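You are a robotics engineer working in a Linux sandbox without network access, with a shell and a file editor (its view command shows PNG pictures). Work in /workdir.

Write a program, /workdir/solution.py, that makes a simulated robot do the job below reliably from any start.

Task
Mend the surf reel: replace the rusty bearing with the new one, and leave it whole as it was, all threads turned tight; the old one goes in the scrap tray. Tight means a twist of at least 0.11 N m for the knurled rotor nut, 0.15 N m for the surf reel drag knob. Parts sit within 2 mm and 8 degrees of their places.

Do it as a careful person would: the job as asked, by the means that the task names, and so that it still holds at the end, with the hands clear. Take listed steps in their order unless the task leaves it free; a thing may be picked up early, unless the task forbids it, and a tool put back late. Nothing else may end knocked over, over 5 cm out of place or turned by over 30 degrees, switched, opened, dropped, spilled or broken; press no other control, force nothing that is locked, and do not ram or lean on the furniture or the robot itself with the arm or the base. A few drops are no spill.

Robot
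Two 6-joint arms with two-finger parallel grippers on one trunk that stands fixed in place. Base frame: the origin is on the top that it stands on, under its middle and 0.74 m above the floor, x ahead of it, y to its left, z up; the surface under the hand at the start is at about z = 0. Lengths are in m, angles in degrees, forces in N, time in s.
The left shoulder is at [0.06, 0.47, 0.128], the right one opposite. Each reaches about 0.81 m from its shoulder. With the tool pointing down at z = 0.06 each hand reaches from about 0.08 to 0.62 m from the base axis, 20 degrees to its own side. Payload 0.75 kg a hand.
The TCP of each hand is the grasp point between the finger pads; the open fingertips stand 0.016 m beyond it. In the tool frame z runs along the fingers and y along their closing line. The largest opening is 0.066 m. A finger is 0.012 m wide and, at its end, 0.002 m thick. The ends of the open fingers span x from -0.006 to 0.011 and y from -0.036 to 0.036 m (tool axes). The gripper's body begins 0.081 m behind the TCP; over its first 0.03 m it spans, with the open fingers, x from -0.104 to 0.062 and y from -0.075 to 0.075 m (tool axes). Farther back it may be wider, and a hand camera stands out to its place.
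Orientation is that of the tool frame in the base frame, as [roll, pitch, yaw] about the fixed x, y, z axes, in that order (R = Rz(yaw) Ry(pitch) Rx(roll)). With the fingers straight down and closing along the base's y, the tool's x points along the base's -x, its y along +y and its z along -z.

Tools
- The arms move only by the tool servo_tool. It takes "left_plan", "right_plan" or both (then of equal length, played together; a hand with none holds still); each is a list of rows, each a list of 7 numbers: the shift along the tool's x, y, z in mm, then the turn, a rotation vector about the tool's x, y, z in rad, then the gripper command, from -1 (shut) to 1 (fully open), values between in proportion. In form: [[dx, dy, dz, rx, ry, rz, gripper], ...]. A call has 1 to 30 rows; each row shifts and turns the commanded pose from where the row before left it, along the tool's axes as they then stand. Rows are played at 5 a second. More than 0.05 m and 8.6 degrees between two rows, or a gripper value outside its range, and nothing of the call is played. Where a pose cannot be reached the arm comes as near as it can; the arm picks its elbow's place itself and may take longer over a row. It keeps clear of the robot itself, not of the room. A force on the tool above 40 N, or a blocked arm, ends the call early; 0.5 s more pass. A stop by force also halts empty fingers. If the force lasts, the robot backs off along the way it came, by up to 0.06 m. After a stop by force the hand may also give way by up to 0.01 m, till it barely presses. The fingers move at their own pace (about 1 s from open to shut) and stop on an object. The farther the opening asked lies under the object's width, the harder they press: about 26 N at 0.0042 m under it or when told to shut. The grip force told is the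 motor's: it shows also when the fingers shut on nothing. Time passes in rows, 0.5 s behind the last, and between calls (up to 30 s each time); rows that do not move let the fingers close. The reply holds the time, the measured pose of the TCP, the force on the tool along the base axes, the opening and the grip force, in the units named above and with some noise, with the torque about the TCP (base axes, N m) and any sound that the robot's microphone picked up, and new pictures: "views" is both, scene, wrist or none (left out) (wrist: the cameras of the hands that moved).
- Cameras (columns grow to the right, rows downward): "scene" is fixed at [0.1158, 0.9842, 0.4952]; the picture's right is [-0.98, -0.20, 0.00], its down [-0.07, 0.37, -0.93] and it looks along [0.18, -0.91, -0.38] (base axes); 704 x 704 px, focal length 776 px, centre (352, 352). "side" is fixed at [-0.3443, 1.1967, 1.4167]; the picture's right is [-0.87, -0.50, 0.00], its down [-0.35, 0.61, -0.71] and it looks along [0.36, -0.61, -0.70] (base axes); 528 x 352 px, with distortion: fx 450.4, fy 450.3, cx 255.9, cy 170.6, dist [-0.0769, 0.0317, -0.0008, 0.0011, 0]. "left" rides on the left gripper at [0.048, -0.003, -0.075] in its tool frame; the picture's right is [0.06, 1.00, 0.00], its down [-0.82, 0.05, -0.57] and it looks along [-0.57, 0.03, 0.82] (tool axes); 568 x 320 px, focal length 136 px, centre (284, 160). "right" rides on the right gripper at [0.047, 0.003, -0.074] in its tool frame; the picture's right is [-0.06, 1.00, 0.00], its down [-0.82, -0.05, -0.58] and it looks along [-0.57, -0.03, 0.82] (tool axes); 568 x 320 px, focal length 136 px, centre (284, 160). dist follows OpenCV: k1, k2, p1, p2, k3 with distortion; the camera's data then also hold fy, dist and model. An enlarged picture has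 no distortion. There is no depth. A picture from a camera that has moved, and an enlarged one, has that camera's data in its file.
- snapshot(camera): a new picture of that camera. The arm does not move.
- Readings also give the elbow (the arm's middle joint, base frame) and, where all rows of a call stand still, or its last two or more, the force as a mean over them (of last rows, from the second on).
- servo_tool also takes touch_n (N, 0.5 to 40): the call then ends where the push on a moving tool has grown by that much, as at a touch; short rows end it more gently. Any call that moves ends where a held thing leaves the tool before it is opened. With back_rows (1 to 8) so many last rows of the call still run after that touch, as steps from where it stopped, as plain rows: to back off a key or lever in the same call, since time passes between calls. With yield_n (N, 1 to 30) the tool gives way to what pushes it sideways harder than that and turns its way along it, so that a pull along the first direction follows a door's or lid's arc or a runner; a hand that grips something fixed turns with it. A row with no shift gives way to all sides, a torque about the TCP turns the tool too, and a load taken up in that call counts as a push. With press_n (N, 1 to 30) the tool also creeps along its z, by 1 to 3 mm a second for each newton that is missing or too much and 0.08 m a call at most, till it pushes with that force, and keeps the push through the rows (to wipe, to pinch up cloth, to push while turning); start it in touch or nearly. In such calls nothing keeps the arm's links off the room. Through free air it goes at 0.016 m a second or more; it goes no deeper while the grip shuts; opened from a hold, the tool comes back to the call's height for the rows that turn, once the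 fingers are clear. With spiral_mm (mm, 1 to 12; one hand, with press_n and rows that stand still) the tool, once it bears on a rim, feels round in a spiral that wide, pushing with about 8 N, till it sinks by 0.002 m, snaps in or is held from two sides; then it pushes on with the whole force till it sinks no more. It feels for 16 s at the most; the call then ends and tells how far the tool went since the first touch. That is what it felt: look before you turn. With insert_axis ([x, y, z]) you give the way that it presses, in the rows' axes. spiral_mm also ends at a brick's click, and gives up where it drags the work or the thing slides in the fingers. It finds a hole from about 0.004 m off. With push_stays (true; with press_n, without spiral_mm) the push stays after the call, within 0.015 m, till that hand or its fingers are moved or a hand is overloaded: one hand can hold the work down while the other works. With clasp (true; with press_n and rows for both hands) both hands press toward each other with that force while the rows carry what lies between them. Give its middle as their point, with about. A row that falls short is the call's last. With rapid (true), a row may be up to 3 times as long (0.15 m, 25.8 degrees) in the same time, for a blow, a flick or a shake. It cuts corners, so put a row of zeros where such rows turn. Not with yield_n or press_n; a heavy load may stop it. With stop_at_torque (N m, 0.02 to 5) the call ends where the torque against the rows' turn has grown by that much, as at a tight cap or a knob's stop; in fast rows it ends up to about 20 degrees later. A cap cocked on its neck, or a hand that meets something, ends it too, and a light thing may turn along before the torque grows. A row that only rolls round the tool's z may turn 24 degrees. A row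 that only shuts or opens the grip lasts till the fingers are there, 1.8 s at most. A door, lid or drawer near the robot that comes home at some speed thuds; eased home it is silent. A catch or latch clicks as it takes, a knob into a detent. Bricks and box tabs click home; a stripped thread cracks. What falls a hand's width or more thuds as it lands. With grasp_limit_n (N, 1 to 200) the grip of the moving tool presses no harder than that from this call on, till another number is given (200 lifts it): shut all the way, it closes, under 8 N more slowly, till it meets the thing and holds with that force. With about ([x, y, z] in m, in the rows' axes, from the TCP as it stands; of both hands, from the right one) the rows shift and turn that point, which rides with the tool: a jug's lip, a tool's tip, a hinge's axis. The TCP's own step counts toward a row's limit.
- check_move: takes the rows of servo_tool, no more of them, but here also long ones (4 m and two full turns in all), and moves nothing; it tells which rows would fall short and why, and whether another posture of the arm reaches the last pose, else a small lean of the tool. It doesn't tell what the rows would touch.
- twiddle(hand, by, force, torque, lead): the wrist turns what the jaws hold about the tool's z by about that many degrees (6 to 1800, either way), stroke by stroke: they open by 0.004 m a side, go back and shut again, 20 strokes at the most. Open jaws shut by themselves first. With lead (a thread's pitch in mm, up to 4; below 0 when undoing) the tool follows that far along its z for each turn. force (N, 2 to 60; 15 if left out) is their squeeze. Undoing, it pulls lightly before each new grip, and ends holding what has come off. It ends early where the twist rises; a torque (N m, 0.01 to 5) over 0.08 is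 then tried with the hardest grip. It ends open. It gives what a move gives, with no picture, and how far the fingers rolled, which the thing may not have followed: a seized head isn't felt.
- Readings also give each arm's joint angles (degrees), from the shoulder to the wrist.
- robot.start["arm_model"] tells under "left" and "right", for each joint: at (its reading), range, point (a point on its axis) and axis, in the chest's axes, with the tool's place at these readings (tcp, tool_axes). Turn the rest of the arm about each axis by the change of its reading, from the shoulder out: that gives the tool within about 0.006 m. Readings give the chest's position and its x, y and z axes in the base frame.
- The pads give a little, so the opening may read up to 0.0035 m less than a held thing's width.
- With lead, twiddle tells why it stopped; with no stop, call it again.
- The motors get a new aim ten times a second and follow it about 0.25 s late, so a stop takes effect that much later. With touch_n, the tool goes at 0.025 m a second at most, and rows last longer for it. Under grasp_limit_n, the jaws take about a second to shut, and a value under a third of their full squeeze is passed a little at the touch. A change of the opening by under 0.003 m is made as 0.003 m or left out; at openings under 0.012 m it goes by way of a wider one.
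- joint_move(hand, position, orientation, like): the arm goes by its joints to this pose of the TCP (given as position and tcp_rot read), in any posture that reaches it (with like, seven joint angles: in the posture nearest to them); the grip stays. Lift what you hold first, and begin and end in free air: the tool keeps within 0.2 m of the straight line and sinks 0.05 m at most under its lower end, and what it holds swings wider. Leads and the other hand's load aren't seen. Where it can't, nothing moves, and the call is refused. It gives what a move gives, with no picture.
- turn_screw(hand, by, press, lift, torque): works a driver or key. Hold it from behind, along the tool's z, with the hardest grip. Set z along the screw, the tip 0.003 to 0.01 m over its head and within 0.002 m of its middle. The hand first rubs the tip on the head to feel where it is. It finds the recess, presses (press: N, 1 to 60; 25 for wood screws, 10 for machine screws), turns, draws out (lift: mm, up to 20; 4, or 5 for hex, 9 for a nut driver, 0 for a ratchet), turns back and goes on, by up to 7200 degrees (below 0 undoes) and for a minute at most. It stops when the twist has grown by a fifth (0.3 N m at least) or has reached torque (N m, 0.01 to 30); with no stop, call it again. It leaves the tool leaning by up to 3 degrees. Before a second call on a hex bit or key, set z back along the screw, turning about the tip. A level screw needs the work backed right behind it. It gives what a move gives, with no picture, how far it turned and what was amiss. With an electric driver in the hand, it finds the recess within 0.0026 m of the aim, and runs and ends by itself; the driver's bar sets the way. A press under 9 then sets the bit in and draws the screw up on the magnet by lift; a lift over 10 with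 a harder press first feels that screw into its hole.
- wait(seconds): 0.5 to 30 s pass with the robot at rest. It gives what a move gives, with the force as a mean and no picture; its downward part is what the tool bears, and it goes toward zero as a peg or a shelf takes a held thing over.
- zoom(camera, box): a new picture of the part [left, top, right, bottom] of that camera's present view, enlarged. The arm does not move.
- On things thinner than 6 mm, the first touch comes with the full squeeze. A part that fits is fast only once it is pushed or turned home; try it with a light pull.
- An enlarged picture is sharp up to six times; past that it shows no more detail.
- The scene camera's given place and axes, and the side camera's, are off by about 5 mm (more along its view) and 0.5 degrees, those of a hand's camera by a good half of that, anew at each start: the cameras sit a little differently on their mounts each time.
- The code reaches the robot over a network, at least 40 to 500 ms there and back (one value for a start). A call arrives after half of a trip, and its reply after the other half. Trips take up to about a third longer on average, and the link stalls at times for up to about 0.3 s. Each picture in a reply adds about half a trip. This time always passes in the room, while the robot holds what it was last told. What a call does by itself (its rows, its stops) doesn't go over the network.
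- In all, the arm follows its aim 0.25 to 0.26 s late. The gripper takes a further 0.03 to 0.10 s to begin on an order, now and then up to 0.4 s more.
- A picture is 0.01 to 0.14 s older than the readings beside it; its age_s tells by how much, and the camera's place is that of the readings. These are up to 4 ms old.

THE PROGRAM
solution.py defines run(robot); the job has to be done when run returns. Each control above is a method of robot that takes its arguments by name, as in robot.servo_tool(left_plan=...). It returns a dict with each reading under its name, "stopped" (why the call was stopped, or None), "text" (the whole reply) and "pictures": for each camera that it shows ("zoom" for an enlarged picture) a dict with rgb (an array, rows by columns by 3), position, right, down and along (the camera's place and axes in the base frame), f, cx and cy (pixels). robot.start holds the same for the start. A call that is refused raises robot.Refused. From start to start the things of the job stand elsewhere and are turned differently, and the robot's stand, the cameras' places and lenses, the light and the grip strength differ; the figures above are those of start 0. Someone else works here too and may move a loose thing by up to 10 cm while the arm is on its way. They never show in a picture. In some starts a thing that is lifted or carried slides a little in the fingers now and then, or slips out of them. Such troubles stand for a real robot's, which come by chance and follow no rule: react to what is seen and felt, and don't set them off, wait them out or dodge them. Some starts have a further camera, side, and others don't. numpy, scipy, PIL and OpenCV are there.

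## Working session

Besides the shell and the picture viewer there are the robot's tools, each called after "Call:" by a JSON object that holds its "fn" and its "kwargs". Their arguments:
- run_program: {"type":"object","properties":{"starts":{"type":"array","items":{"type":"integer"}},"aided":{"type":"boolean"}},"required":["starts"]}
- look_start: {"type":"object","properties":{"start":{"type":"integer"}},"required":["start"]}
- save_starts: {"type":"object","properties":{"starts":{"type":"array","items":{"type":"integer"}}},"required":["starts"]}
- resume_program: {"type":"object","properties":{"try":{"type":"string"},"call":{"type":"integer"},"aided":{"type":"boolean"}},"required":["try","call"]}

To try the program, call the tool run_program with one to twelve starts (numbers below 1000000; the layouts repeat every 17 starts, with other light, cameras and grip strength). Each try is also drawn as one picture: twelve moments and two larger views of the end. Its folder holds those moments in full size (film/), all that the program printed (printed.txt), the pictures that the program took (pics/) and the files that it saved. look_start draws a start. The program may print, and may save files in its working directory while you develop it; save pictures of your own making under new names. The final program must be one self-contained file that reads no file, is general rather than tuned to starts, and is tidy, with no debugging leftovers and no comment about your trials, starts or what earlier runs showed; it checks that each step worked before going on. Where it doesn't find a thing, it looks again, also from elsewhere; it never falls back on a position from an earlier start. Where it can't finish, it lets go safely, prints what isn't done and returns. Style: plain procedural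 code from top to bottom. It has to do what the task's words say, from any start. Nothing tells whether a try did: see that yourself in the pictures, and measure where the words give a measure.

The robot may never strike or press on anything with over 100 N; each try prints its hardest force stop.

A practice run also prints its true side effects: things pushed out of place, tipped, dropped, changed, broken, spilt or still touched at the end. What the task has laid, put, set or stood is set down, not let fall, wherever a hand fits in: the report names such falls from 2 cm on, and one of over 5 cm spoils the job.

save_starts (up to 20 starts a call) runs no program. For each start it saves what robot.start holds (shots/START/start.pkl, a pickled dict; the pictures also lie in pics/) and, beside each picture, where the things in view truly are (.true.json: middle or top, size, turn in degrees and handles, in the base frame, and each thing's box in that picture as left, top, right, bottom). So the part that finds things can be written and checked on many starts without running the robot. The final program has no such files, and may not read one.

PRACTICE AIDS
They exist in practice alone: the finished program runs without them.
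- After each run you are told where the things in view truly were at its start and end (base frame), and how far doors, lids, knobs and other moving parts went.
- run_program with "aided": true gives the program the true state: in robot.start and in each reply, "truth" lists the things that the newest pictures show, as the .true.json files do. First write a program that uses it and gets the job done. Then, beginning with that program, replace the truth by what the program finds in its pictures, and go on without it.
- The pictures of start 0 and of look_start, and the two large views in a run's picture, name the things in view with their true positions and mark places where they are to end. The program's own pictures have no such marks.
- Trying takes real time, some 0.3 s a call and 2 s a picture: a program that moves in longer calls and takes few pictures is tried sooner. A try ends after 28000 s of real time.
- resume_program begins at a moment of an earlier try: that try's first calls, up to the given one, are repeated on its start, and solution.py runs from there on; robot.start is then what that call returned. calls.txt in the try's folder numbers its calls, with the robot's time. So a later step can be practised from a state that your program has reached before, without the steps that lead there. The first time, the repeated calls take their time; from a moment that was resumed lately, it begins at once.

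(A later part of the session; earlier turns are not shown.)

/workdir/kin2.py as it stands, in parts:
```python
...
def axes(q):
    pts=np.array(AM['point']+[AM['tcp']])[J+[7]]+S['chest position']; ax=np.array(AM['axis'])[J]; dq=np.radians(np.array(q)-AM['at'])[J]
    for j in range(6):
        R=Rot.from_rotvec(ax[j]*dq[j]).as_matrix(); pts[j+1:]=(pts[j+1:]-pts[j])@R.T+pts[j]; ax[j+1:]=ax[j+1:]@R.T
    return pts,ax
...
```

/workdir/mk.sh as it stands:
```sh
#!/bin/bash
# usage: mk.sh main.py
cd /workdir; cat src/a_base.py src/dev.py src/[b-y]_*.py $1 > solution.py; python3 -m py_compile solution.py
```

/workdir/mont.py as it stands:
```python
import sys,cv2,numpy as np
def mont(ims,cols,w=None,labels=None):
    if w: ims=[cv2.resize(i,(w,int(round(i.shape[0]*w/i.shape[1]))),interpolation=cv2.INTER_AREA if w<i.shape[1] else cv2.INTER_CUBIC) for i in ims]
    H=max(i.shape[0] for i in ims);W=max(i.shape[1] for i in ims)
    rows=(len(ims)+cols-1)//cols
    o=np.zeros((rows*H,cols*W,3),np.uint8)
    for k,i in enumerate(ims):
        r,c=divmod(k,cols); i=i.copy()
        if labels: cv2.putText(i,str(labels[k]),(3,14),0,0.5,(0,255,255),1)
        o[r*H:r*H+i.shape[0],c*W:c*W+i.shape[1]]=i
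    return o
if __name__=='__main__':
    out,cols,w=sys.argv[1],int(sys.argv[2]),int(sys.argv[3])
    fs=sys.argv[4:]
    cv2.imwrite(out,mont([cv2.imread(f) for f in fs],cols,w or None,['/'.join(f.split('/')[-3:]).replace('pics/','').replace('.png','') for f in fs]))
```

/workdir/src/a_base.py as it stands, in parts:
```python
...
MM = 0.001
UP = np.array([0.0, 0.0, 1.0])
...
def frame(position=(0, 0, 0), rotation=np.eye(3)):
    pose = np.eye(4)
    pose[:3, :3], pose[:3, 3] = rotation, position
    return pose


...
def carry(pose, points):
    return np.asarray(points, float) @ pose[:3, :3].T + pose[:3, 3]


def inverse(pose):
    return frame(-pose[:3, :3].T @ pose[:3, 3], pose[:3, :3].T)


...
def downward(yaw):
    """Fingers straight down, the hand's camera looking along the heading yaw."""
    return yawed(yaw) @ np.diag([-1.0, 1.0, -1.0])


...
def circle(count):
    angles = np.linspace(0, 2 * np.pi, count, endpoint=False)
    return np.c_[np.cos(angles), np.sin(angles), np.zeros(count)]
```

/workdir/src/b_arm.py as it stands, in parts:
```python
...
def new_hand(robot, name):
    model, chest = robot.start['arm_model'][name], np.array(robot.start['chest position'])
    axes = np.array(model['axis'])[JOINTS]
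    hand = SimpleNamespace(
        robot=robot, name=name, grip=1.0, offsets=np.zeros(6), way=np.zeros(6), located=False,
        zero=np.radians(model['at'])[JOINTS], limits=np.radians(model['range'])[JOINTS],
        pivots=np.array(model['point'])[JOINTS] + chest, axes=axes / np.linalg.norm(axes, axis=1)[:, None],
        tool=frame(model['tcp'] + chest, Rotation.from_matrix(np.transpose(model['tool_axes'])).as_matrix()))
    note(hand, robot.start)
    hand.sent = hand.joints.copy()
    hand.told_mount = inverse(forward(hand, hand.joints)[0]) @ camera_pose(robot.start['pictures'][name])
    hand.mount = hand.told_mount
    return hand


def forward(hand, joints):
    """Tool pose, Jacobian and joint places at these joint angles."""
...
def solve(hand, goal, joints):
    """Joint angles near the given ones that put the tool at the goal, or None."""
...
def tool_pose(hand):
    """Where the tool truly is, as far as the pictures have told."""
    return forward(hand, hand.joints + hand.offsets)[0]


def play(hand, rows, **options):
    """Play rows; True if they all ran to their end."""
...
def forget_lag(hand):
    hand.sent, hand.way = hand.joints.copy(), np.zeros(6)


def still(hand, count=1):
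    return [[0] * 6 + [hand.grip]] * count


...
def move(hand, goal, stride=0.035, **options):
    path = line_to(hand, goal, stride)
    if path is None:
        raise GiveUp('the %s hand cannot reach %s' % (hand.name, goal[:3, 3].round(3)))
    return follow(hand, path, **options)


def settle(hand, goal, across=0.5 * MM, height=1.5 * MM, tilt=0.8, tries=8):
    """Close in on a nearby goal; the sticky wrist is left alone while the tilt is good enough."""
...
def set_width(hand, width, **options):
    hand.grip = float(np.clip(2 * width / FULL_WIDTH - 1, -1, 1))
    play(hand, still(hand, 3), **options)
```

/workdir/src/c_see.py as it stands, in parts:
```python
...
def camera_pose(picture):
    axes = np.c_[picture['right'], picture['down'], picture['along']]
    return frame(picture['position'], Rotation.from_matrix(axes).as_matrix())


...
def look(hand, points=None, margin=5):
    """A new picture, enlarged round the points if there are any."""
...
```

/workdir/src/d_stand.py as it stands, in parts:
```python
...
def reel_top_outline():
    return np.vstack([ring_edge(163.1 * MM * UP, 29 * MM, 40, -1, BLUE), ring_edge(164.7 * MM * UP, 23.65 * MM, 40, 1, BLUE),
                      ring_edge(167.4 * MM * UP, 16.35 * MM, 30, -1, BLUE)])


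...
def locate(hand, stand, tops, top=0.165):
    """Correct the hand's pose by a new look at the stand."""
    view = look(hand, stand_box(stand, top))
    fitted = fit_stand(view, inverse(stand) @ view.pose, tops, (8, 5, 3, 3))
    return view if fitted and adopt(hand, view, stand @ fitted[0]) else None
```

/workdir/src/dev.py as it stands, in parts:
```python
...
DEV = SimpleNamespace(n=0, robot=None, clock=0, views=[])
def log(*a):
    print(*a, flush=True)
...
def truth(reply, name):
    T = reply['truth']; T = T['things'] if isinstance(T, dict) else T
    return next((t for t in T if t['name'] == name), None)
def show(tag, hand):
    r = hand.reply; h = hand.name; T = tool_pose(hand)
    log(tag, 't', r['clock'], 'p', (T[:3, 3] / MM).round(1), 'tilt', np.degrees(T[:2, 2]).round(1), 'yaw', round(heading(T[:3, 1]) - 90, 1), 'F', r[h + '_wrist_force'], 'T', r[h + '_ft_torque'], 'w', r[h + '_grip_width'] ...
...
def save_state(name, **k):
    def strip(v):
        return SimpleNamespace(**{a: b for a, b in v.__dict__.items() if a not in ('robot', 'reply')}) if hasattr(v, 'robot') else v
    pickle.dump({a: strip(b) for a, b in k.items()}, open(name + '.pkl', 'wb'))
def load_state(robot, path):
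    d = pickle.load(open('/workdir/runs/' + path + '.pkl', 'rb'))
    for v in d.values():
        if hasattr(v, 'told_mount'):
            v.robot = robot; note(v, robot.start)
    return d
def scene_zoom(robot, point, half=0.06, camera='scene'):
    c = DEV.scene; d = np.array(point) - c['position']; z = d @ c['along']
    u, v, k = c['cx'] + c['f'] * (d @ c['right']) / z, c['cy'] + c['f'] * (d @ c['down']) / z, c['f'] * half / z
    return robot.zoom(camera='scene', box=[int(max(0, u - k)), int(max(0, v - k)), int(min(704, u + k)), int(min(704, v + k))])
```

Call:
{"fn": "resume_program", "kwargs": {"try": "007_start1", "call": 41, "aided": true}}

```text
start 1: the program ran to its end; ended at 79 s after 2 calls; force stops 0; side effects: sr knob is still touched; picture: runs/008_start1/film.png
truly, at the start (base frame, m): new bearing middle [0.482, -0.169, 0.005], turned 61.0 degrees; reel rotor middle [0.275, -0.18, 0.114], turned -90.0 degrees; surf reel spool middle [0.29, -0.18, 0.141], turned -90.0 degrees; surf reel drag knob middle [0.29, -0.18, 0.169], turned -90.0 degrees; scrap top [0.29, 0.01, 0.004], turned -90.0 degrees; yellow ferrule cap middle [0.345, 0.56, 0.009], turned 90.0 degrees; winding check middle [0.245, 0.56, 0.005], turned -90.0 degrees; tapered fore grip middle [0.375, 0.63, 0.017], turned -90.0 degrees; red lock nut middle [0.245, 0.63, 0.007], turned 90.0 degrees; reel seat middle [0.375, 0.7, 0.037], turned -90.0 degrees; scrap tray middle [0.29, 0.01, 0.012], turned -90.0 degrees
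truly, at the end (base frame, m): new bearing middle [0.482, -0.169, 0.005], turned 61.0 degrees; reel rotor middle [0.275, -0.18, 0.114], turned -90.0 degrees; surf reel spool middle [0.29, -0.18, 0.142], turned -15.0 degrees; surf reel drag knob middle [0.29, -0.18, 0.169], turned 20.0 degrees; scrap top [0.29, 0.01, 0.004], turned -90.0 degrees; scrap tray middle [0.29, 0.01, 0.012], turned -90.0 degrees; yellow ferrule cap middle [0.345, 0.56, 0.009], turned 90.0 degrees; winding check middle [0.245, 0.56, 0.005], turned -90.0 degrees; tapered fore grip middle [0.375, 0.63, 0.017], turned -90.0 degrees; red lock nut middle [0.245, 0.63, 0.007], turned 90.0 degrees; reel seat middle [0.375, 0.7, 0.037], turned -90.0 degrees; leaflet middle [0.541, 0.131, 0.133], turned -89.0 degrees
start t 53.9 p [ 291.7 -181.2  182.1] tilt [-0.5  0. ] yaw -268.4 F [2.6, 4.1, -0.5] T [-0.03, 0.14, -0.02] w 0.0387 8.5  []
tw t 78.5 p [ 291.6 -184.   182.4] tilt [-0.5  0.1] yaw -261.0 F [0.2, -0.3, 0.7] T [0.05, -0.01, -0.04] w 0.0382 18.2 the grip shut on nothing ['fingers rolled: -180.0', 'strokes: 3', 'stopped: the grip shut on nothing']
clock: 78.5
left_position: [0.297, 0.4706, 0.3339]
left_tcp_rot: [-179.9, 1.0, -179.7]
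left_wrist_force: [0.9, -0.3, -0.2]
left_ft_torque: [-0.02, 0.02, -0.02]
left_grip_width: 0.066
left_finger_force: 0.1
left_joint angles: [-0.2, -20.3, 0.0, 90.1, 0.1, 109.2, 0.0]
left_elbow: [0.012, 0.47, 0.4298]
right_position: [0.2909, -0.1844, 0.1823]
right_tcp_rot: [179.0, -0.4, -81.2]
right_wrist_force: [0.2, -0.3, 0.7]
right_ft_torque: [0.05, -0.01, -0.04]
right_grip_width: 0.0382
right_finger_force: 18.2
right_joint angles: [50.8, 2.8, 0.0, 95.4, 0.3, 82.8, -48.1]
right_elbow: [0.1071, -0.413, 0.4251]
chest position: [0.0, 0.0, 0.1279]
chest axes: [[1.0, 0.0, 0.0], [0.0, 1.0, 0.0], [0.0, 0.0, 1.0]]
fingers rolled: -180.0
strokes: 3
stopped: the grip shut on nothing
{'name': 'surf reel drag knob', 'centre': [0.29, -0.18, 0.169], 'size': [0.039, 0.039, 0.018], 'yaw': 20.0, 'tilt': 0, 'foot_top_z': [0.16, 0.178]}
```

```bash
cd /workdir; ls runs/008_start1/pics runs/008_start1/film; python3 mont.py v/a.png 2 600 runs/008_start1/pics/*zoom.png
```

```text
runs/008_start1/film:
00_0s.png
01_5s.png
02_11s.png
03_16s.png
04_21s.png
05_28s.png
06_34s.png
07_40s.png
08_46s.png
09_52s.png
10_78s.png
11_79s.png

runs/008_start1/pics:
054_zoom.json
054_zoom.png
```

View /workdir/runs/008_start1/film.png

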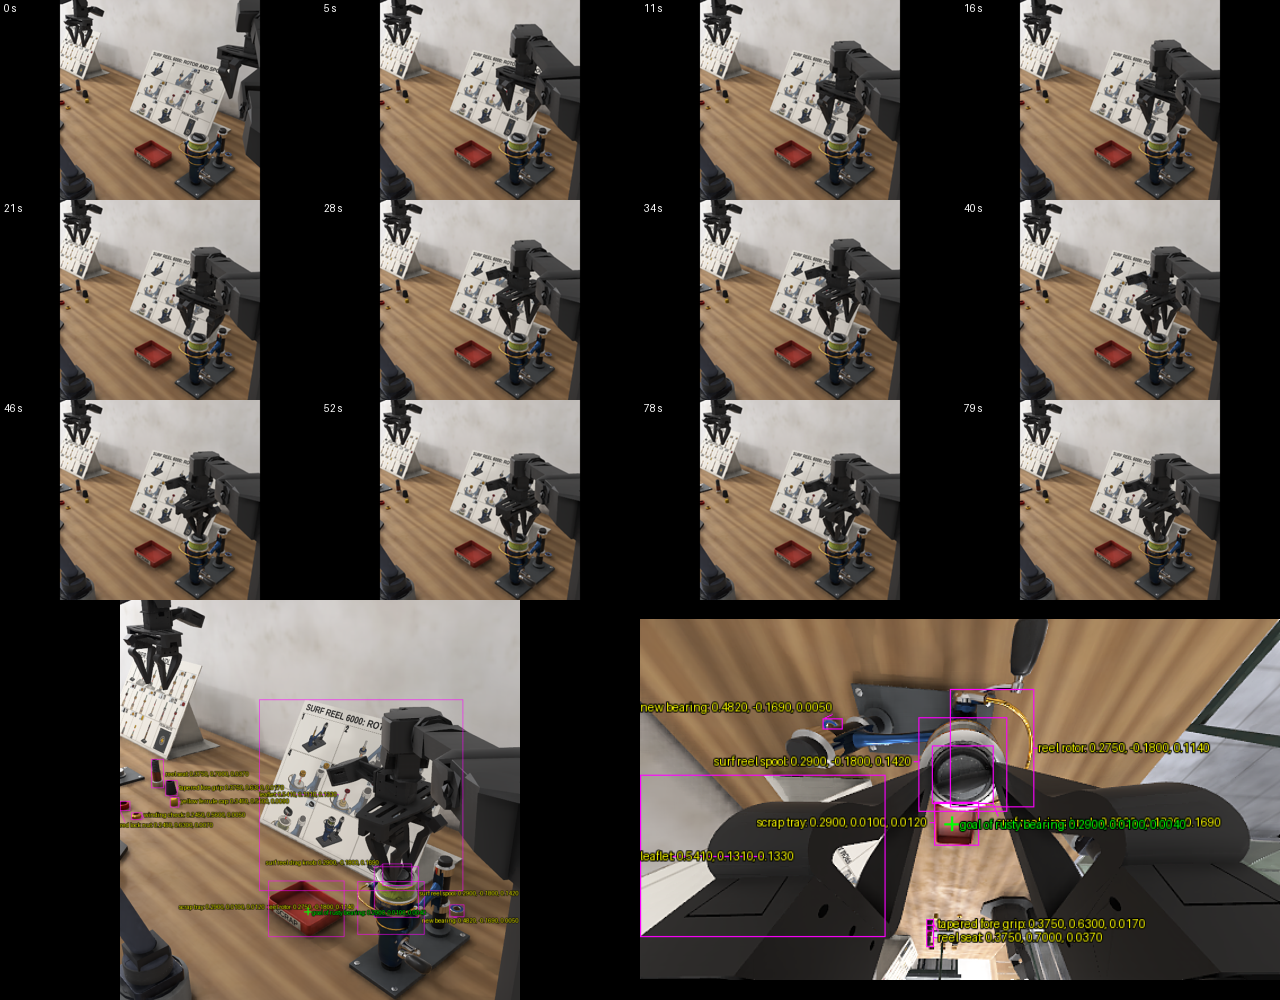

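```bash
cd /workdir; cat > x2.py <<'EOF'
def roll(h,deg,rise=0,step=24,**o):
    n=int(np.ceil(abs(deg)/step))
    ok=play(h,[[0,0,-rise/MM/n,0,0,np.radians(deg/n),h.grip]]*n,**o)
    if ok:
        P=forward(h,h.sent)[0]@frame([0,0,-rise]); j=solve(h,P,h.sent); j[5]+=np.radians(deg)*ROLLSIGN; h.sent=j
    return ok
ROLLSIGN=1
def tr(robot,stand,names,z=.17,half=.04):
    zz=scene_zoom(robot,carry(stand,[0,0,z]),half)
    for n in names:
        t=truth(zz,n); log('   ',n,t and (t['centre'],t['yaw'],t['tilt'],t['foot_top_z']))
def run(robot):
    DEV.robot=robot; DEV.scene=pickle.load(open('/workdir/shots/1/start.pkl','rb'))['pictures']['scene']
    d=load_state(robot,'007_start1/s1'); h,stand=d['h'],d['stand']
    log(h.axes[5],h.tool[:3,2],np.degrees(h.limits),np.degrees(h.joints))
    show('start',h)
    set_width(h,0,grasp_limit_n=25); show('shut',h)
    for k in range(6):
        for j in range(9 if k==0 else 2):
            roll(h,-20 if k==0 else -90); show('r',h)
        log(np.degrees(h.joints),np.degrees(h.sent))
        tr(robot,stand,['surf reel drag knob','surf reel spool'])
        set_width(h,0.05); roll(h,180); set_width(h,0); show('shut',h)
EOF
./mk.sh x2.py
```

```text
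(no output)
```

Call:
{"fn": "resume_program", "kwargs": {"try": "007_start1", "call": 34, "aided": true}}

```text
start 1: the program ran to its end; ended at 118 s after 44 calls; force stops 0; side effects: sr knob is still touched; picture: runs/009_start1/film.png
truly, at the start (base frame, m): new bearing middle [0.482, -0.169, 0.005], turned 61.0 degrees; reel rotor middle [0.275, -0.18, 0.114], turned -90.0 degrees; surf reel spool middle [0.29, -0.18, 0.141], turned -90.0 degrees; surf reel drag knob middle [0.29, -0.18, 0.169], turned -90.0 degrees; scrap top [0.29, 0.01, 0.004], turned -90.0 degrees; yellow ferrule cap middle [0.345, 0.56, 0.009], turned 90.0 degrees; winding check middle [0.245, 0.56, 0.005], turned -90.0 degrees; tapered fore grip middle [0.375, 0.63, 0.017], turned -90.0 degrees; red lock nut middle [0.245, 0.63, 0.007], turned 90.0 degrees; reel seat middle [0.375, 0.7, 0.037], turned -90.0 degrees; scrap tray middle [0.29, 0.01, 0.012], turned -90.0 degrees
truly, at the end (base frame, m): new bearing middle [0.482, -0.169, 0.005], turned 61.0 degrees; reel rotor middle [0.275, -0.18, 0.114], turned -90.0 degrees; surf reel spool middle [0.29, -0.18, 0.142], turned -87.0 degrees; surf reel drag knob middle [0.29, -0.18, 0.172], turned -135.0 degrees; scrap top [0.29, 0.01, 0.004], turned -90.0 degrees; scrap tray middle [0.29, 0.01, 0.012], turned -90.0 degrees; yellow ferrule cap middle [0.345, 0.56, 0.009], turned 90.0 degrees; winding check middle [0.245, 0.56, 0.005], turned -90.0 degrees; tapered fore grip middle [0.375, 0.63, 0.017], turned -90.0 degrees; red lock nut middle [0.245, 0.63, 0.007], turned 90.0 degrees; reel seat middle [0.375, 0.7, 0.037], turned -90.0 degrees; leaflet middle [0.541, 0.131, 0.133], turned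 -89.0 degrees
291.7 -182.7  188.9] tilt [ 0.8 -0.6] yaw -223.2 F [2.6, 0.3, 0.6] T [0.04, 0.1, -0.02] w 0.006 31.5  []
r t 76.5 p [ 291.8 -182.1  189. ] tilt [ 0.9 -0.3] yaw -133.2 F [3.3, -0.3, 0.0] T [0.08, -0.07, -0.02] w 0.006 31.4  []
[  51.7008    2.4993   94.4677   -0.9709   83.4744 -174.8261] [  51.5518    2.7216   94.4642   -0.7101   83.9328 -175.0113]
    surf reel drag knob ([0.29, -0.18, 0.17], 45.0, 0, [0.161, 0.179])
    surf reel spool ([0.29, -0.18, 0.142], -87.0, 0, [0.118, 0.166])
shut t 84.4 p [ 291.2 -182.6  189.5] tilt [ 1.  -0.7] yaw 47.5 F [1.7, -1.9, 0.0] T [0.05, -0.01, -0.03] w 0.006 30.9  []
r t 86.0 p [ 291.7 -182.7  189.5] tilt [ 1.  -0.6] yaw -222.9 F [2.7, 0.2, 1.6] T [-0.01, 0.11, -0.01] w 0.006 30.7  []
r t 87.6 p [ 291.7 -182.2  189.8] tilt [ 1.  -0.5] yaw -133.2 F [2.4, -1.2, 0.3] T [0.14, -0.05, 0.01] w 0.006 30.8  []
[  51.8108    2.4669   94.3567   -1.1702   83.6382 -174.6966] [  51.5518    2.7216   94.4642   -0.7101   83.9328 -175.0113]
    surf reel drag knob ([0.29, -0.18, 0.171], -135.0, 0, [0.162, 0.18])
    surf reel spool ([0.29, -0.18, 0.142], -87.0, 0, [0.118, 0.166])
shut t 95.6 p [ 290.9 -182.6  190.1] tilt [ 1.  -0.5] yaw 47.6 F [1.2, -0.9, -0.5] T [0.01, -0.01, 0.0] w 0.006 27.7  []
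r t 97.3 p [ 291.8 -182.7  190.1] tilt [ 1.  -0.6] yaw -222.8 F [3.6, -0.6, -0.8] T [0.06, 0.11, -0.09] w 0.006 27.1  []
r t 99.0 p [ 291.8 -182.2  190.3] tilt [ 1.  -0.3] yaw -132.9 F [2.9, -1.4, 2.3] T [0.03, -0.04, -0.02] w 0.006 28.4  []
[  51.7509    2.3926   94.3511   -1.0814   83.6025 -175.0658] [  51.5518    2.7216   94.4642   -0.7101   83.9328 -175.0113]
    surf reel drag knob ([0.29, -0.18, 0.171], 46.0, 0, [0.162, 0.18])
    surf reel spool ([0.29, -0.18, 0.142], -87.0, 0, [0.118, 0.166])
shut t 106.8 p [ 290.8 -183.3  190.3] tilt [ 1.  -0.7] yaw 47.7 F [1.9, -1.6, -0.7] T [0.03, -0.02, -0.03] w 0.006 27.7  []
r t 108.5 p [ 292.3 -183.4  190.3] tilt [ 1.  -0.5] yaw -223.1 F [2.1, -1.0, 0.5] T [0.03, 0.19, -0.01] w 0.006 28.2  []
r t 110.1 p [ 292.3 -181.6  190.6] tilt [ 1.1 -0.1] yaw -133.2 F [2.3, 0.5, 0.1] T [0.1, -0.08, 0.0] w 0.006 27.9  []
[  51.7024    2.4019   94.2995   -0.9979   83.4413 -174.8207] [  51.5518    2.7216   94.4642   -0.7101   83.9328 -175.0113]
    surf reel drag knob ([0.29, -0.18, 0.172], -135.0, 0, [0.163, 0.181])
    surf reel spool ([0.29, -0.18, 0.142], -87.0, 0, [0.118, 0.166])
shut t 117.8 p [ 290.9 -182.9  190.3] tilt [ 1.  -0.6] yaw 47.6 F [1.4, -2.4, -0.2] T [-0.02, -0.04, -0.01] w 0.006 30.1  []
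```

```bash
cd /workdir; head -32 runs/009_start1/printed.txt; python3 mont.py v/a.png 3 400 runs/009_start1/pics/*zoom.png
```

```text
[-0.0101 -0.0078 -0.9999] [-0.0093 -0.0078 -0.9999] [[-175.  175.]
 [-104.   70.]
 [   2.  178.]
 [-175.  175.]
 [-105.  126.]
 [-175.  175.]] [ 51.183    3.2668  94.0877  -0.0014  83.8838 -40.3479]
start t 42.4 p [ 292.5 -181.3  186. ] tilt [-0.3 -0.3] yaw -268.3 F [1.5, 2.4, -0.4] T [0.04, 0.02, -0.03] w 0.046 0.1  []
shut t 45.1 p [ 291.7 -181.6  187. ] tilt [-0.  -0.1] yaw -268.3 F [3.1, 4.0, 0.8] T [-0.01, 0.09, -0.01] w 0.0062 25.1  []
r t 46.1 p [ 291.4 -181.6  187. ] tilt [-0.  -0.2] yaw -249.1 F [0.9, 0.7, 0.0] T [0.12, 0.03, -0.05] w 0.0062 25.2  []
r t 47.3 p [ 291.  -181.7  187.1] tilt [-0.  -0.2] yaw -228.8 F [-0.2, 0.8, 0.2] T [0.14, 0.0, -0.02] w 0.0062 25.1  []
r t 48.3 p [ 290.8 -181.9  187.2] tilt [-0.1 -0.3] yaw -208.7 F [-0.2, -1.3, 0.1] T [0.14, 0.01, -0.02] w 0.0062 24.5  []
r t 49.4 p [ 290.7 -182.2  187.2] tilt [-0.1 -0.4] yaw -188.7 F [-1.2, -2.6, 1.2] T [0.09, -0.02, -0.03] w 0.0062 24.7  []
r t 50.4 p [ 290.6 -182.5  187.4] tilt [-0.1 -0.4] yaw -168.9 F [-0.6, -0.7, 1.7] T [0.13, 0.01, -0.06] w 0.0062 24.5  []
r t 51.4 p [ 290.7 -182.8  187.4] tilt [-0.1 -0.4] yaw -149.0 F [-0.6, -1.7, 0.4] T [0.15, 0.0, -0.03] w 0.0062 24.2  []
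stopped None ['right hand out of reach, approached as far as the arm can: row 1 (row 1: joint 6 at its end (1 is at the shoulder); short by 0.002 m and 4.0 degrees)']
r t 52.4 p [ 290.9 -183.   187.5] tilt [ 0.1 -0.6] yaw -133.8 F [0.7, -0.8, 1.0] T [0.08, 0.04, -0.03] w 0.0062 24.3  ['right hand out of reach, approached as far as the arm can: row 1 (row 1: joint 6 at its end (1 is at the shoulder); short by 0.002 m and 4.0 degrees)']
stopped None ['right hand out of reach, approached as far as the arm can: row 1 (row 1: joint 6 at its end (1 is at the shoulder); short by 0.001 m and 20.0 degrees)']
r t 53.4 p [ 291.  -183.2  187.6] tilt [ 0.2 -0.7] yaw -133.2 F [2.4, 0.6, -0.5] T [-0.02, 0.16, -0.02] w 0.0062 25.0  ['right hand out of reach, approached as far as the arm can: row 1 (row 1: joint 6 at its end (1 is at the shoulder); short by 0.001 m and 20.0 degrees)']
stopped None ['right hand out of reach, approached as far as the arm can: row 1 (row 1: joint 6 at its end (1 is at the shoulder); short by 0.001 m and 20.0 degrees)']
r t 54.4 p [ 291.  -183.2  187.6] tilt [ 0.3 -0.7] yaw -133.2 F [1.9, 0.9, 0.3] T [-0.06, 0.21, -0.02] w 0.0062 24.6  ['right hand out of reach, approached as far as the arm can: row 1 (row 1: joint 6 at its end (1 is at the shoulder); short by 0.001 m and 20.0 degrees)']
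[  51.5518    2.7216   94.4642   -0.7101   83.9328 -175.0113] [  51.5518    2.7216   94.4642   -0.7101   83.9328 -175.0113]
    surf reel drag knob ([0.29, -0.18, 0.169], 45.0, 0, [0.16, 0.178])
    surf reel spool ([0.29, -0.18, 0.142], -87.0, 0, [0.118, 0.166])
shut t 62.1 p [ 291.1 -182.8  188.2] tilt [ 0.7 -0.8] yaw 47.6 F [2.1, 0.3, -0.1] T [-0.04, 0.11, -0.02] w 0.006 31.8  []
r t 63.8 p [ 292.  -182.7  188.3] tilt [ 0.8 -0.7] yaw -223.1 F [5.1, 1.2, 0.1] T [0.06, 0.05, -0.02] w 0.006 31.4  []
r t 65.4 p [ 291.9 -182.   188.5] tilt [ 0.8 -0.6] yaw -133.1 F [3.1, 0.4, -1.0] T [0.17, -0.12, -0.01] w 0.006 30.7  []
[  51.7429    2.6721   94.3512   -1.0536   83.6253 -174.8775] [  51.5518    2.7216   94.4642   -0.7101   83.9328 -175.0113]
    surf reel drag knob ([0.29, -0.18, 0.17], -135.0, 0, [0.161, 0.179])
    surf reel spool ([0.29, -0.18, 0.142], -87.0, 0, [0.118, 0.166])
shut t 73.3 p [ 291.2 -182.8  188.7] tilt [ 0.8 -0.7] yaw 47.6 F [2.4, -0.5, 0.1] T [-0.07, 0.1, -0.03] w 0.006 31.7  []
r t 74.9 p [ 291.7 -182.7  188.9] tilt [ 0.8 -0.6] yaw -223.2 F [2.6, 0.3, 0.6] T [0.04, 0.1, -0.02] w 0.006 31.5  []
r t 76.5 p [ 291.8 -182.1  189. ] tilt [ 0.9 -0.3] yaw -133.2 F [3.3, -0.3, 0.0] T [0.08, -0.07, -0.02] w 0.006 31.4  []
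```

```bash
cd /workdir; tail -3 runs/009_start1/calls.txt; cat >> src/dev.py <<'EOF'
def tr(robot,stand,names,z=.17,half=.04):
    zz=scene_zoom(robot,carry(stand,[0,0,z]),half)
    for n in names:
        t=truth(zz,n); log('   ',n,t and (t['centre'],t['size'],t['yaw'],t['tilt'],t['foot_top_z']))
    return zz
def resume(robot,path,start):
    DEV.robot=robot; DEV.scene=pickle.load(open('/workdir/shots/%d/start.pkl'%start,'rb'))['pictures']['scene']
    return load_state(robot,path)
EOF
cat > x2.py <<'EOF'
def roll(h,deg,rise=0,step=24,**o):
    n=int(np.ceil(abs(deg)/step))
    return play(h,[[0,0,-rise/MM/n,0,0,np.radians(deg/n),h.grip]]*n,**o)
def run(robot):
    d=resume(robot,'007_start1/s1',1); h,stand=d['h'],d['stand']; h.grip=-1
    show('start',h)
    for k in range(6):
        z0=tool_pose(h)[2,3]
        play(h,[[0,0,-3,0,0,0,-1]]*4+still(h,2)); show('pull',h)
        tr(robot,stand,['surf reel drag knob','surf reel spool'])
        if tool_pose(h)[2,3]-z0>0.004: break
        play(h,[[0,0,3,0,0,0,-1]]*4+still(h,2)); show('back',h)
        roll(h,-178,.0005); show('r',h)
        set_width(h,0.05); roll(h,178); set_width(h,0); show('shut',h)
    forget_lag(h)
    at=lambda p,yaw: stand@frame(np.array(p)*MM,downward(yaw))
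    g=at((0,0,215),45); move(h,g,0.005); settle(h,g); show('up',h)
    zz=tr(robot,stand,['surf reel drag knob','surf reel spool'],z=.18); look(h,carry(stand,.18*UP+.04*circle(8)))
    log([t['name'] for t in zz['truth']])
    save_state('s2',h=h,stand=stand)
EOF
./mk.sh x2.py
```

```text
76 112.6 s servo_tool
77 115.0 s servo_tool
78 117.8 s servo_tool
```

Call:
{"fn": "resume_program", "kwargs": {"try": "009_start1", "call": 78, "aided": true}}

```text
start 1: the program crashed; ended at 168 s after 27 calls; force stops 0; side effects: sr knob is still touched; picture: runs/010_start1/film.png
truly, at the start (base frame, m): new bearing middle [0.482, -0.169, 0.005], turned 61.0 degrees; reel rotor middle [0.275, -0.18, 0.114], turned -90.0 degrees; surf reel spool middle [0.29, -0.18, 0.141], turned -90.0 degrees; surf reel drag knob middle [0.29, -0.18, 0.169], turned -90.0 degrees; scrap top [0.29, 0.01, 0.004], turned -90.0 degrees; yellow ferrule cap middle [0.345, 0.56, 0.009], turned 90.0 degrees; winding check middle [0.245, 0.56, 0.005], turned -90.0 degrees; tapered fore grip middle [0.375, 0.63, 0.017], turned -90.0 degrees; red lock nut middle [0.245, 0.63, 0.007], turned 90.0 degrees; reel seat middle [0.375, 0.7, 0.037], turned -90.0 degrees; scrap tray middle [0.29, 0.01, 0.012], turned -90.0 degrees
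truly, at the end (base frame, m): new bearing middle [0.482, -0.169, 0.005], turned 61.0 degrees; reel rotor middle [0.275, -0.18, 0.114], turned -90.0 degrees; surf reel spool middle [0.29, -0.18, 0.142], turned -87.0 degrees; surf reel drag knob middle [0.291, -0.179, 0.196], turned 45.0 degrees; scrap top [0.29, 0.01, 0.004], turned -90.0 degrees; scrap tray middle [0.29, 0.01, 0.012], turned -90.0 degrees; yellow ferrule cap middle [0.345, 0.56, 0.009], turned 90.0 degrees; winding check middle [0.245, 0.56, 0.005], turned -90.0 degrees; tapered fore grip middle [0.375, 0.63, 0.017], turned -90.0 degrees; red lock nut middle [0.245, 0.63, 0.007], turned 90.0 degrees; reel seat middle [0.375, 0.7, 0.037], turned -90.0 degrees; leaflet middle [0.541, 0.131, 0.133], turned -89.0 degrees
, [0.163, 0.181])
    surf reel spool ([0.29, -0.18, 0.142], [0.059, 0.059, 0.048], -87.0, 0, [0.118, 0.166])
back t 137.0 p [ 290.8 -182.9  191. ] tilt [ 0.6 -0.8] yaw 47.5 F [1.2, -1.6, 3.8] T [-0.18, 0.21, 0.03] w 0.006 31.6  []
r t 139.4 p [ 292.  -181.9  191.4] tilt [ 0.8 -0.5] yaw -135.2 F [2.1, -1.4, 3.5] T [0.11, -0.08, -0.02] w 0.006 31.6  []
shut t 146.7 p [ 291.5 -182.3  191.3] tilt [ 1.  -0.6] yaw 47.4 F [3.4, 0.2, -1.0] T [-0.02, -0.02, -0.05] w 0.006 30.2  []
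pull t 148.7 p [ 291.5 -182.3  191.7] tilt [ 0.5 -1.3] yaw 47.4 F [6.8, 4.8, -21.8] T [0.23, -0.14, -0.01] w 0.006 30.5  []
    surf reel drag knob ([0.29, -0.18, 0.173], [0.039, 0.039, 0.018], -134.0, 0, [0.164, 0.182])
    surf reel spool ([0.29, -0.18, 0.142], [0.059, 0.059, 0.048], -87.0, 0, [0.118, 0.166])
back t 151.2 p [ 291.4 -182.4  191.7] tilt [ 0.8 -0.8] yaw 47.4 F [2.0, 0.3, 3.9] T [-0.18, 0.17, 0.0] w 0.006 30.5  []
r t 153.7 p [ 291.4 -181.9  192.1] tilt [ 1.  -0.6] yaw -135.0 F [2.7, 0.0, 3.1] T [-0.07, 0.01, -0.04] w 0.006 30.7  []
shut t 160.9 p [ 291.  -182.3  192. ] tilt [ 0.8 -0.5] yaw 47.6 F [1.9, -0.8, -0.9] T [0.03, -0.06, 0.05] w 0.006 27.7  []
pull t 162.9 p [ 286.4 -180.   200.9] tilt [ 0.3 -0.7] yaw 47.9 F [-0.2, -0.7, -1.9] T [0.04, -0.02, 0.03] w 0.006 28.0  []
    surf reel drag knob ([0.285, -0.177, 0.182], [0.039, 0.039, 0.018], 46.0, 1, [0.173, 0.192])
    surf reel spool ([0.29, -0.18, 0.142], [0.059, 0.059, 0.048], -87.0, 0, [0.118, 0.166])
settled 2 [ 0.  -0.1  0.6] [ 0.2 -0.1 -0. ]
up t 167.7 p [ 292.2 -181.3  214.4] tilt [-0.1 -0.2] yaw 46.6 F [0.8, 0.7, -0.1] T [-0.01, 0.0, 0.0] w 0.006 27.8  []
    surf reel drag knob ([0.291, -0.179, 0.196], [0.039, 0.039, 0.018], 45.0, 1, [0.186, 0.205])
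    surf reel spool ([0.29, -0.18, 0.142], [0.059, 0.059, 0.048], -87.0, 0, [0.118, 0.166])
Traceback (most recent call last):
  File "solution.py", line 551, in run
    zz=tr(robot,stand,['surf reel drag knob','surf reel spool'],z=.18); look(h,carry(stand,.18*UP+.04*circle(8)))
                                                                        ~~~~^^^^^^^^^^^^^^^^^^^^^^^^^^^^^^^^^^^^^
  File "solution.py", line 319, in look
    whole = hand.robot.start['pictures'][hand.name]
            ~~~~~~~~~~~~~~~~~~~~~~~~~~~~^^^^^^^^^^^
KeyError: 'right'
```

```bash
cd /workdir; tail -3 runs/010_start1/calls.txt; python3 - <<'EOF'
import re
s=open('src/c_see.py').read()
s=s.replace("""    whole = hand.robot.start['pictures'][hand.name]
""","""    whole = hand.first_picture
""")
open('src/c_see.py','w').write(s)
s=open('src/b_arm.py').read()
s=s.replace("""    hand.told_mount = inverse(forward(hand, hand.joints)[0]) @ camera_pose(robot.start['pictures'][name])
""","""    hand.first_picture = robot.start['pictures'][name]
    hand.told_mount = inverse(forward(hand, hand.joints)[0]) @ camera_pose(hand.first_picture)
""")
open('src/b_arm.py','w').write(s)
s=open('src/dev.py').read()
s=s.replace("""    return load_state(robot,path)
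""","""    d=load_state(robot,path)
    for v in d.values():
        if hasattr(v,'told_mount') and not hasattr(v,'first_picture'): v.first_picture=pickle.load(open('/workdir/shots/%d/start.pkl'%start,'rb'))['pictures'][v.name]
    return d
""")
open('src/dev.py','w').write(s)
EOF
cat > x2.py <<'EOF'
def go(h,g,stride=.035,**k):
    move(h,g,stride); settle(h,g,**k)
def alltruth(zz):
    for t in zz['truth']: log('     T',t['name'],t.get('centre'),t.get('size'),t.get('yaw'),t.get('tilt'),t.get('foot_top_z'))
def run(robot):
    d=resume(robot,'007_start1/s1',1); h,stand=d['h'],d['stand']; h.grip=-1; forget_lag(h)
    at=lambda p,yaw: stand@frame(np.array(p)*MM,downward(yaw))
    alltruth(tr(robot,stand,[],z=.18)); look(h,carry(stand,.18*UP+.04*circle(8)))
    go(h,at((0,0,230),0))
    spot=np.array([.38,-.40,0])
    go(h,frame(spot+[0,0,.23],downward(0)),across=2*MM,height=4*MM)
    go(h,frame(spot+[0,0,.045],downward(0)))
    for z in (.036,.032,.029,.026,.023):
        move(h,frame(spot+[0,0,z],downward(0)),.004,rest=2); show('down',h)
    set_width(h,.03); move(h,frame(spot+[0,0,.06],downward(0)),.01); look(h,spot+.03*circle(8)); set_width(h,.066)
    go(h,frame(spot+[0,0,.23],downward(0)),across=2*MM,height=4*MM)
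    go(h,at((0,0,215),0)); locate(h,stand,[reel_top_outline()[:80]]); go(h,at((0,0,200),0)); locate(h,stand,[reel_top_outline()[:80]]); look(h,carry(stand,.165*UP+.03*circle(8)))
    alltruth(tr(robot,stand,[],z=.15))
    save_state('s2',h=h,stand=stand)
    go(h,at((0,0,186),0),.01);  go(h,at((0,0,171),0),.005); show('at spool',h)
    set_width(h,0,grasp_limit_n=20); show('shut',h)
    tr(robot,stand,['surf reel spool'],z=.15)
    for z in (176,186,200,215,235):
        go(h,at((0,0,z),0),.005,tries=2); show('up',h); tr(robot,stand,['surf reel spool'],z=.16,half=.06)
    look(h,carry(stand,.2*UP+.04*circle(8)))
    spot=np.array([.30,-.40,0])
    go(h,frame(spot+[0,0,.24],downward(0)),across=2*MM,height=4*MM)
    go(h,frame(spot+[0,0,.07],downward(0)))
    for z in (.06,.056,.053,.05):
        move(h,frame(spot+[0,0,z],downward(0)),.004,rest=2); show('down',h)
    set_width(h,.066); move(h,frame(spot+[0,0,.09],downward(0)),.01); look(h,spot+.03*UP+.04*circle(8))
    go(h,frame(spot+[0,0,.23],downward(0)),across=2*MM,height=4*MM)
    alltruth(tr(robot,stand,[],z=.135,half=.05)); tr(robot,stand,[],z=.125,half=.02)
    for yaw in (0,60):
        go(h,at((0,0,200),yaw)); locate(h,stand,[]); look(h,carry(stand,np.r_[.12*UP+.03*circle(8),[[0,0,.17]]])); look(h,carry(stand,.12*UP+.01*circle(8)))
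    save_state('s3',h=h,stand=stand)
EOF
./mk.sh x2.py
```

```text
103 166.4 s servo_tool
104 167.7 s servo_tool
105 168.0 s zoom
```

Call:
{"fn": "resume_program", "kwargs": {"try": "010_start1", "call": 105, "aided": true}}

```text
start 1: the program ran to its end; ended at 299 s after 102 calls; force stops 0; side effects: none; picture: runs/011_start1/film.png
truly, at the start (base frame, m): new bearing middle [0.482, -0.169, 0.005], turned 61.0 degrees; reel rotor middle [0.275, -0.18, 0.114], turned -90.0 degrees; surf reel spool middle [0.29, -0.18, 0.141], turned -90.0 degrees; surf reel drag knob middle [0.29, -0.18, 0.169], turned -90.0 degrees; scrap top [0.29, 0.01, 0.004], turned -90.0 degrees; yellow ferrule cap middle [0.345, 0.56, 0.009], turned 90.0 degrees; winding check middle [0.245, 0.56, 0.005], turned -90.0 degrees; tapered fore grip middle [0.375, 0.63, 0.017], turned -90.0 degrees; red lock nut middle [0.245, 0.63, 0.007], turned 90.0 degrees; reel seat middle [0.375, 0.7, 0.037], turned -90.0 degrees; scrap tray middle [0.29, 0.01, 0.012], turned -90.0 degrees
truly, at the end (base frame, m): new bearing middle [0.482, -0.169, 0.005], turned 61.0 degrees; reel rotor middle [0.275, -0.18, 0.114], turned -90.0 degrees; red shim washer middle [0.29, -0.18, 0.139], turned -87.0 degrees; surf reel spool middle [0.298, -0.4, 0.024], turned -88.0 degrees; knurled rotor nut middle [0.29, -0.18, 0.129], turned -90.0 degrees; surf reel drag knob middle [0.381, -0.4, 0.009], turned -2.0 degrees; scrap top [0.29, 0.01, 0.004], turned -90.0 degrees; scrap tray middle [0.29, 0.01, 0.012], turned -90.0 degrees; yellow ferrule cap middle [0.345, 0.56, 0.009], turned 90.0 degrees; winding check middle [0.245, 0.56, 0.005], turned -90.0 degrees; tapered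 fore grip middle [0.375, 0.63, 0.017], turned -90.0 degrees; red lock nut middle [0.245, 0.63, 0.007], turned 90.0 degrees; reel seat middle [0.375, 0.7, 0.037], turned -90.0 degrees; leaflet middle [0.541, 0.131, 0.133], turned -89.0 degrees
4 -0.2] yaw 1.2 F [1.7, 1.5, -1.0] T [0.05, -0.05, -0.02] w 0.0564 17.4  []
    surf reel spool ([0.289, -0.181, 0.169], [0.059, 0.059, 0.048], -88.0, 0, [0.144, 0.193])
NOT settled [0.1 0.4 1.6] [ 0.   0.  -0.5]
up t 252.9 p [ 292.1 -181.8  213.4] tilt [ 0. -0.] yaw 2.0 F [0.6, -0.5, 0.6] T [0.0, 0.01, -0.01] w 0.0564 18.5  []
    surf reel spool ([0.29, -0.18, 0.183], [0.059, 0.059, 0.048], -87.0, 1, [0.158, 0.207])
NOT settled [-0.3 -0.6  1.9] [0.3 0.  0.2]
up t 258.0 p [ 292.5 -180.8  233.1] tilt [ 0.  -0.3] yaw 1.3 F [-2.0, -2.3, -1.9] T [0.0, 0.04, -0.04] w 0.0564 17.5  []
    surf reel spool ([0.29, -0.179, 0.203], [0.059, 0.059, 0.048], -88.0, 1, [0.178, 0.227])
settled 0 [-0.3 -0.5 -3.6] [-0.5  0.6 -0. ]
settled 1 [-0.4 -0.2 -0.9] [-0.2  0.6 -0. ]
down t 266.4 p [ 299.4 -399.2   58.5] tilt [-0.3 -0.3] yaw 0.2 F [0.3, 0.4, 0.9] T [-0.04, 0.08, 0.01] w 0.0564 17.2  []
down t 267.8 p [ 300.1 -399.    56.5] tilt [-0.1  0. ] yaw 0.1 F [-0.3, -0.1, 1.0] T [-0.03, 0.06, 0.01] w 0.0564 17.6  []
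down t 269.3 p [ 300.  -400.6   53.8] tilt [0.2 0. ] yaw 0.0 F [-0.8, -0.1, 9.5] T [0.0, 0.13, -0.05] w 0.0564 17.7  []
down t 270.7 p [ 300.8 -400.5   51.6] tilt [0.4 0. ] yaw -0.3 F [-0.7, -0.5, 9.8] T [-0.04, 0.09, -0.08] w 0.0562 17.5  []
settled 0 [-0.3  0.7 -0.2] [0.2 0.  0.2]
     T new bearing [0.482, -0.169, 0.005] [0.024, 0.024, 0.009] 61.0 0 [0.0, 0.009]
     T reel rotor [0.275, -0.18, 0.114] [0.094, 0.079, 0.064] -90.0 0 [0.082, 0.146]
     T red shim washer [0.29, -0.18, 0.139] [0.019, 0.019, 0.004] -87.0 0 [0.137, 0.141]
     T surf reel spool [0.298, -0.4, 0.024] [0.059, 0.059, 0.048] -88.0 0 [0.0, 0.048]
     T knurled rotor nut [0.29, -0.18, 0.129] [0.025, 0.025, 0.01] -90.0 0 [0.124, 0.134]
     T surf reel drag knob [0.381, -0.4, 0.009] [0.039, 0.039, 0.018] -2.0 0 [0.0, 0.018]
     T scrap None [0.104, 0.079] -90.0 None None
     T yellow ferrule cap [0.345, 0.56, 0.009] [0.019, 0.019, 0.018] 90.0 0 [0.0, 0.018]
     T winding check [0.245, 0.56, 0.005] [0.022, 0.022, 0.009] -90.0 0 [0.0, 0.009]
     T tapered fore grip [0.375, 0.63, 0.017] [0.029, 0.029, 0.034] -90.0 0 [0.0, 0.034]
     T red lock nut [0.245, 0.63, 0.007] [0.028, 0.028, 0.013] 90.0 0 [0.0, 0.013]
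     T reel seat [0.375, 0.7, 0.037] [0.027, 0.027, 0.074] -90.0 0 [0.0, 0.074]
settled 2 [-0.  -0.4 -0. ] [ 0.2 -0.3  0. ]
stand fit 8 46 62 0 [-1.3  1.1 -0.1] [-0.18 -0.22 -0.02]
NOT settled [-0.   0.6  1.7] [ 0.1  0.2 -0.1]
stand fit 11 40 54 0 [-0.2 -0.9  0.1] [ 0.03 -0.03  0.03]
```

```bash
cd /workdir; grep -v "^     T" runs/011_start1/printed.txt | head -40; ls runs/011_start1/pics/*.png | wc -l; python3 mont.py v/a.png 4 450 runs/011_start1/pics/*zoom.png
```

```text
settled 2 [ 0.1 -0.2 -0. ] [-0.1 -0.3  0.2]
settled 0 [-0.7  1.   2.1] [0.2 0.  0.2]
settled 4 [-0.1 -0.3  0. ] [-0.4 -0.2 -0.1]
down t 185.7 p [ 378.7 -400.3   34.7] tilt [-0.5 -0.3] yaw -0.0 F [0.9, -0.1, 1.1] T [0.01, 0.06, -0.01] w 0.006 28.7  []
down t 187.1 p [ 379.5 -399.7   31.3] tilt [0.1 0.1] yaw 0.1 F [0.5, -0.6, 1.1] T [-0.01, 0.05, 0.01] w 0.006 27.9  []
down t 188.5 p [ 379.8 -400.6   28.9] tilt [-0.3 -0.1] yaw -0.2 F [-2.2, 0.1, 0.8] T [0.04, 0.07, -0.05] w 0.006 28.1  []
down t 190.0 p [ 381.3 -400.2   27.6] tilt [ 0.2 -0.1] yaw -0.1 F [-2.0, -0.7, 8.3] T [-0.05, -0.05, -0.02] w 0.006 27.8  []
down t 191.6 p [ 381.3 -400.2   27.4] tilt [0.5 0.1] yaw -0.0 F [-2.1, -3.2, 19.3] T [-0.07, 0.17, 0.0] w 0.006 27.8  []
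settled 1 [-0.2  0.2 -0.3] [0.4 0.1 0.1]
settled 7 [-0.1  0.2 -0.1] [0.1 0.1 0.4]
stand fit 3 47 60 73 [0.  1.3 0.2] [-0.08  0.04 -0.11]
settled 2 [0.  0.  0.4] [-0.3  0.2 -0.3]
stand fit 4 48 53 72 [ 0.2 -0.2 -0.2] [0.03 0.01 0.04]
settled 4 [-0.1 -0.   1.1] [0.2 0.  0. ]
settled 6 [-0.3 -0.1 -0.8] [-0.3  0.  -0.2]
at spool t 234.2 p [ 292.5 -181.3  171.8] tilt [0.  0.3] yaw 1.7 F [1.4, 2.4, 0.0] T [0.0, 0.09, 0.01] w 0.066 0.1  []
shut t 236.0 p [ 292.4 -181.4  172. ] tilt [0.1 0.3] yaw 1.7 F [1.0, 1.9, 0.4] T [0.04, 0.0, -0.01] w 0.0564 18.2  []
    surf reel spool ([0.29, -0.18, 0.142], [0.059, 0.059, 0.048], -87.0, 0, [0.118, 0.166])
NOT settled [-0.1  0.6  0.6] [ 0.3 -0.4  0.2]
up t 240.1 p [ 292.3 -182.   175.4] tilt [-0.4 -0.3] yaw 1.3 F [-1.6, -2.7, -1.5] T [0.08, -0.05, 0.0] w 0.0564 17.8  []
    surf reel spool ([0.29, -0.181, 0.145], [0.059, 0.059, 0.048], -88.0, 1, [0.12, 0.169])
settled 1 [-0.  -0.   0.4] [ 0.1  0.1 -0.2]
up t 243.5 p [ 292.2 -181.4  185.6] tilt [ 0.1 -0.1] yaw 1.7 F [-1.4, -1.6, -2.3] T [-0.01, 0.03, 0.04] w 0.0564 17.2  []
    surf reel spool ([0.29, -0.18, 0.155], [0.059, 0.059, 0.048], -87.0, 1, [0.131, 0.18])
NOT settled [0.9 0.6 0.8] [ 0.2 -0.4  0.3]
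up t 248.2 p [ 291.3 -182.   199.2] tilt [-0.4 -0.2] yaw 1.2 F [1.7, 1.5, -1.0] T [0.05, -0.05, -0.02] w 0.0564 17.4  []
    surf reel spool ([0.289, -0.181, 0.169], [0.059, 0.059, 0.048], -88.0, 0, [0.144, 0.193])
NOT settled [0.1 0.4 1.6] [ 0.   0.  -0.5]
up t 252.9 p [ 292.1 -181.8  213.4] tilt [ 0. -0.] yaw 2.0 F [0.6, -0.5, 0.6] T [0.0, 0.01, -0.01] w 0.0564 18.5  []
    surf reel spool ([0.29, -0.18, 0.183], [0.059, 0.059, 0.048], -87.0, 1, [0.158, 0.207])
NOT settled [-0.3 -0.6  1.9] [0.3 0.  0.2]
up t 258.0 p [ 292.5 -180.8  233.1] tilt [ 0.  -0.3] yaw 1.3 F [-2.0, -2.3, -1.9] T [0.0, 0.04, -0.04] w 0.0564 17.5  []
    surf reel spool ([0.29, -0.179, 0.203], [0.059, 0.059, 0.048], -88.0, 1, [0.178, 0.227])
settled 0 [-0.3 -0.5 -3.6] [-0.5  0.6 -0. ]
settled 1 [-0.4 -0.2 -0.9] [-0.2  0.6 -0. ]
down t 266.4 p [ 299.4 -399.2   58.5] tilt [-0.3 -0.3] yaw 0.2 F [0.3, 0.4, 0.9] T [-0.04, 0.08, 0.01] w 0.0564 17.2  []
down t 267.8 p [ 300.1 -399.    56.5] tilt [-0.1  0. ] yaw 0.1 F [-0.3, -0.1, 1.0] T [-0.03, 0.06, 0.01] w 0.0564 17.6  []
down t 269.3 p [ 300.  -400.6   53.8] tilt [0.2 0. ] yaw 0.0 F [-0.8, -0.1, 9.5] T [0.0, 0.13, -0.05] w 0.0564 17.7  []
down t 270.7 p [ 300.8 -400.5   51.6] tilt [0.4 0. ] yaw -0.3 F [-0.7, -0.5, 9.8] T [-0.04, 0.09, -0.08] w 0.0562 17.5  []
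settled 0 [-0.3  0.7 -0.2] [0.2 0.  0.2]
24
```

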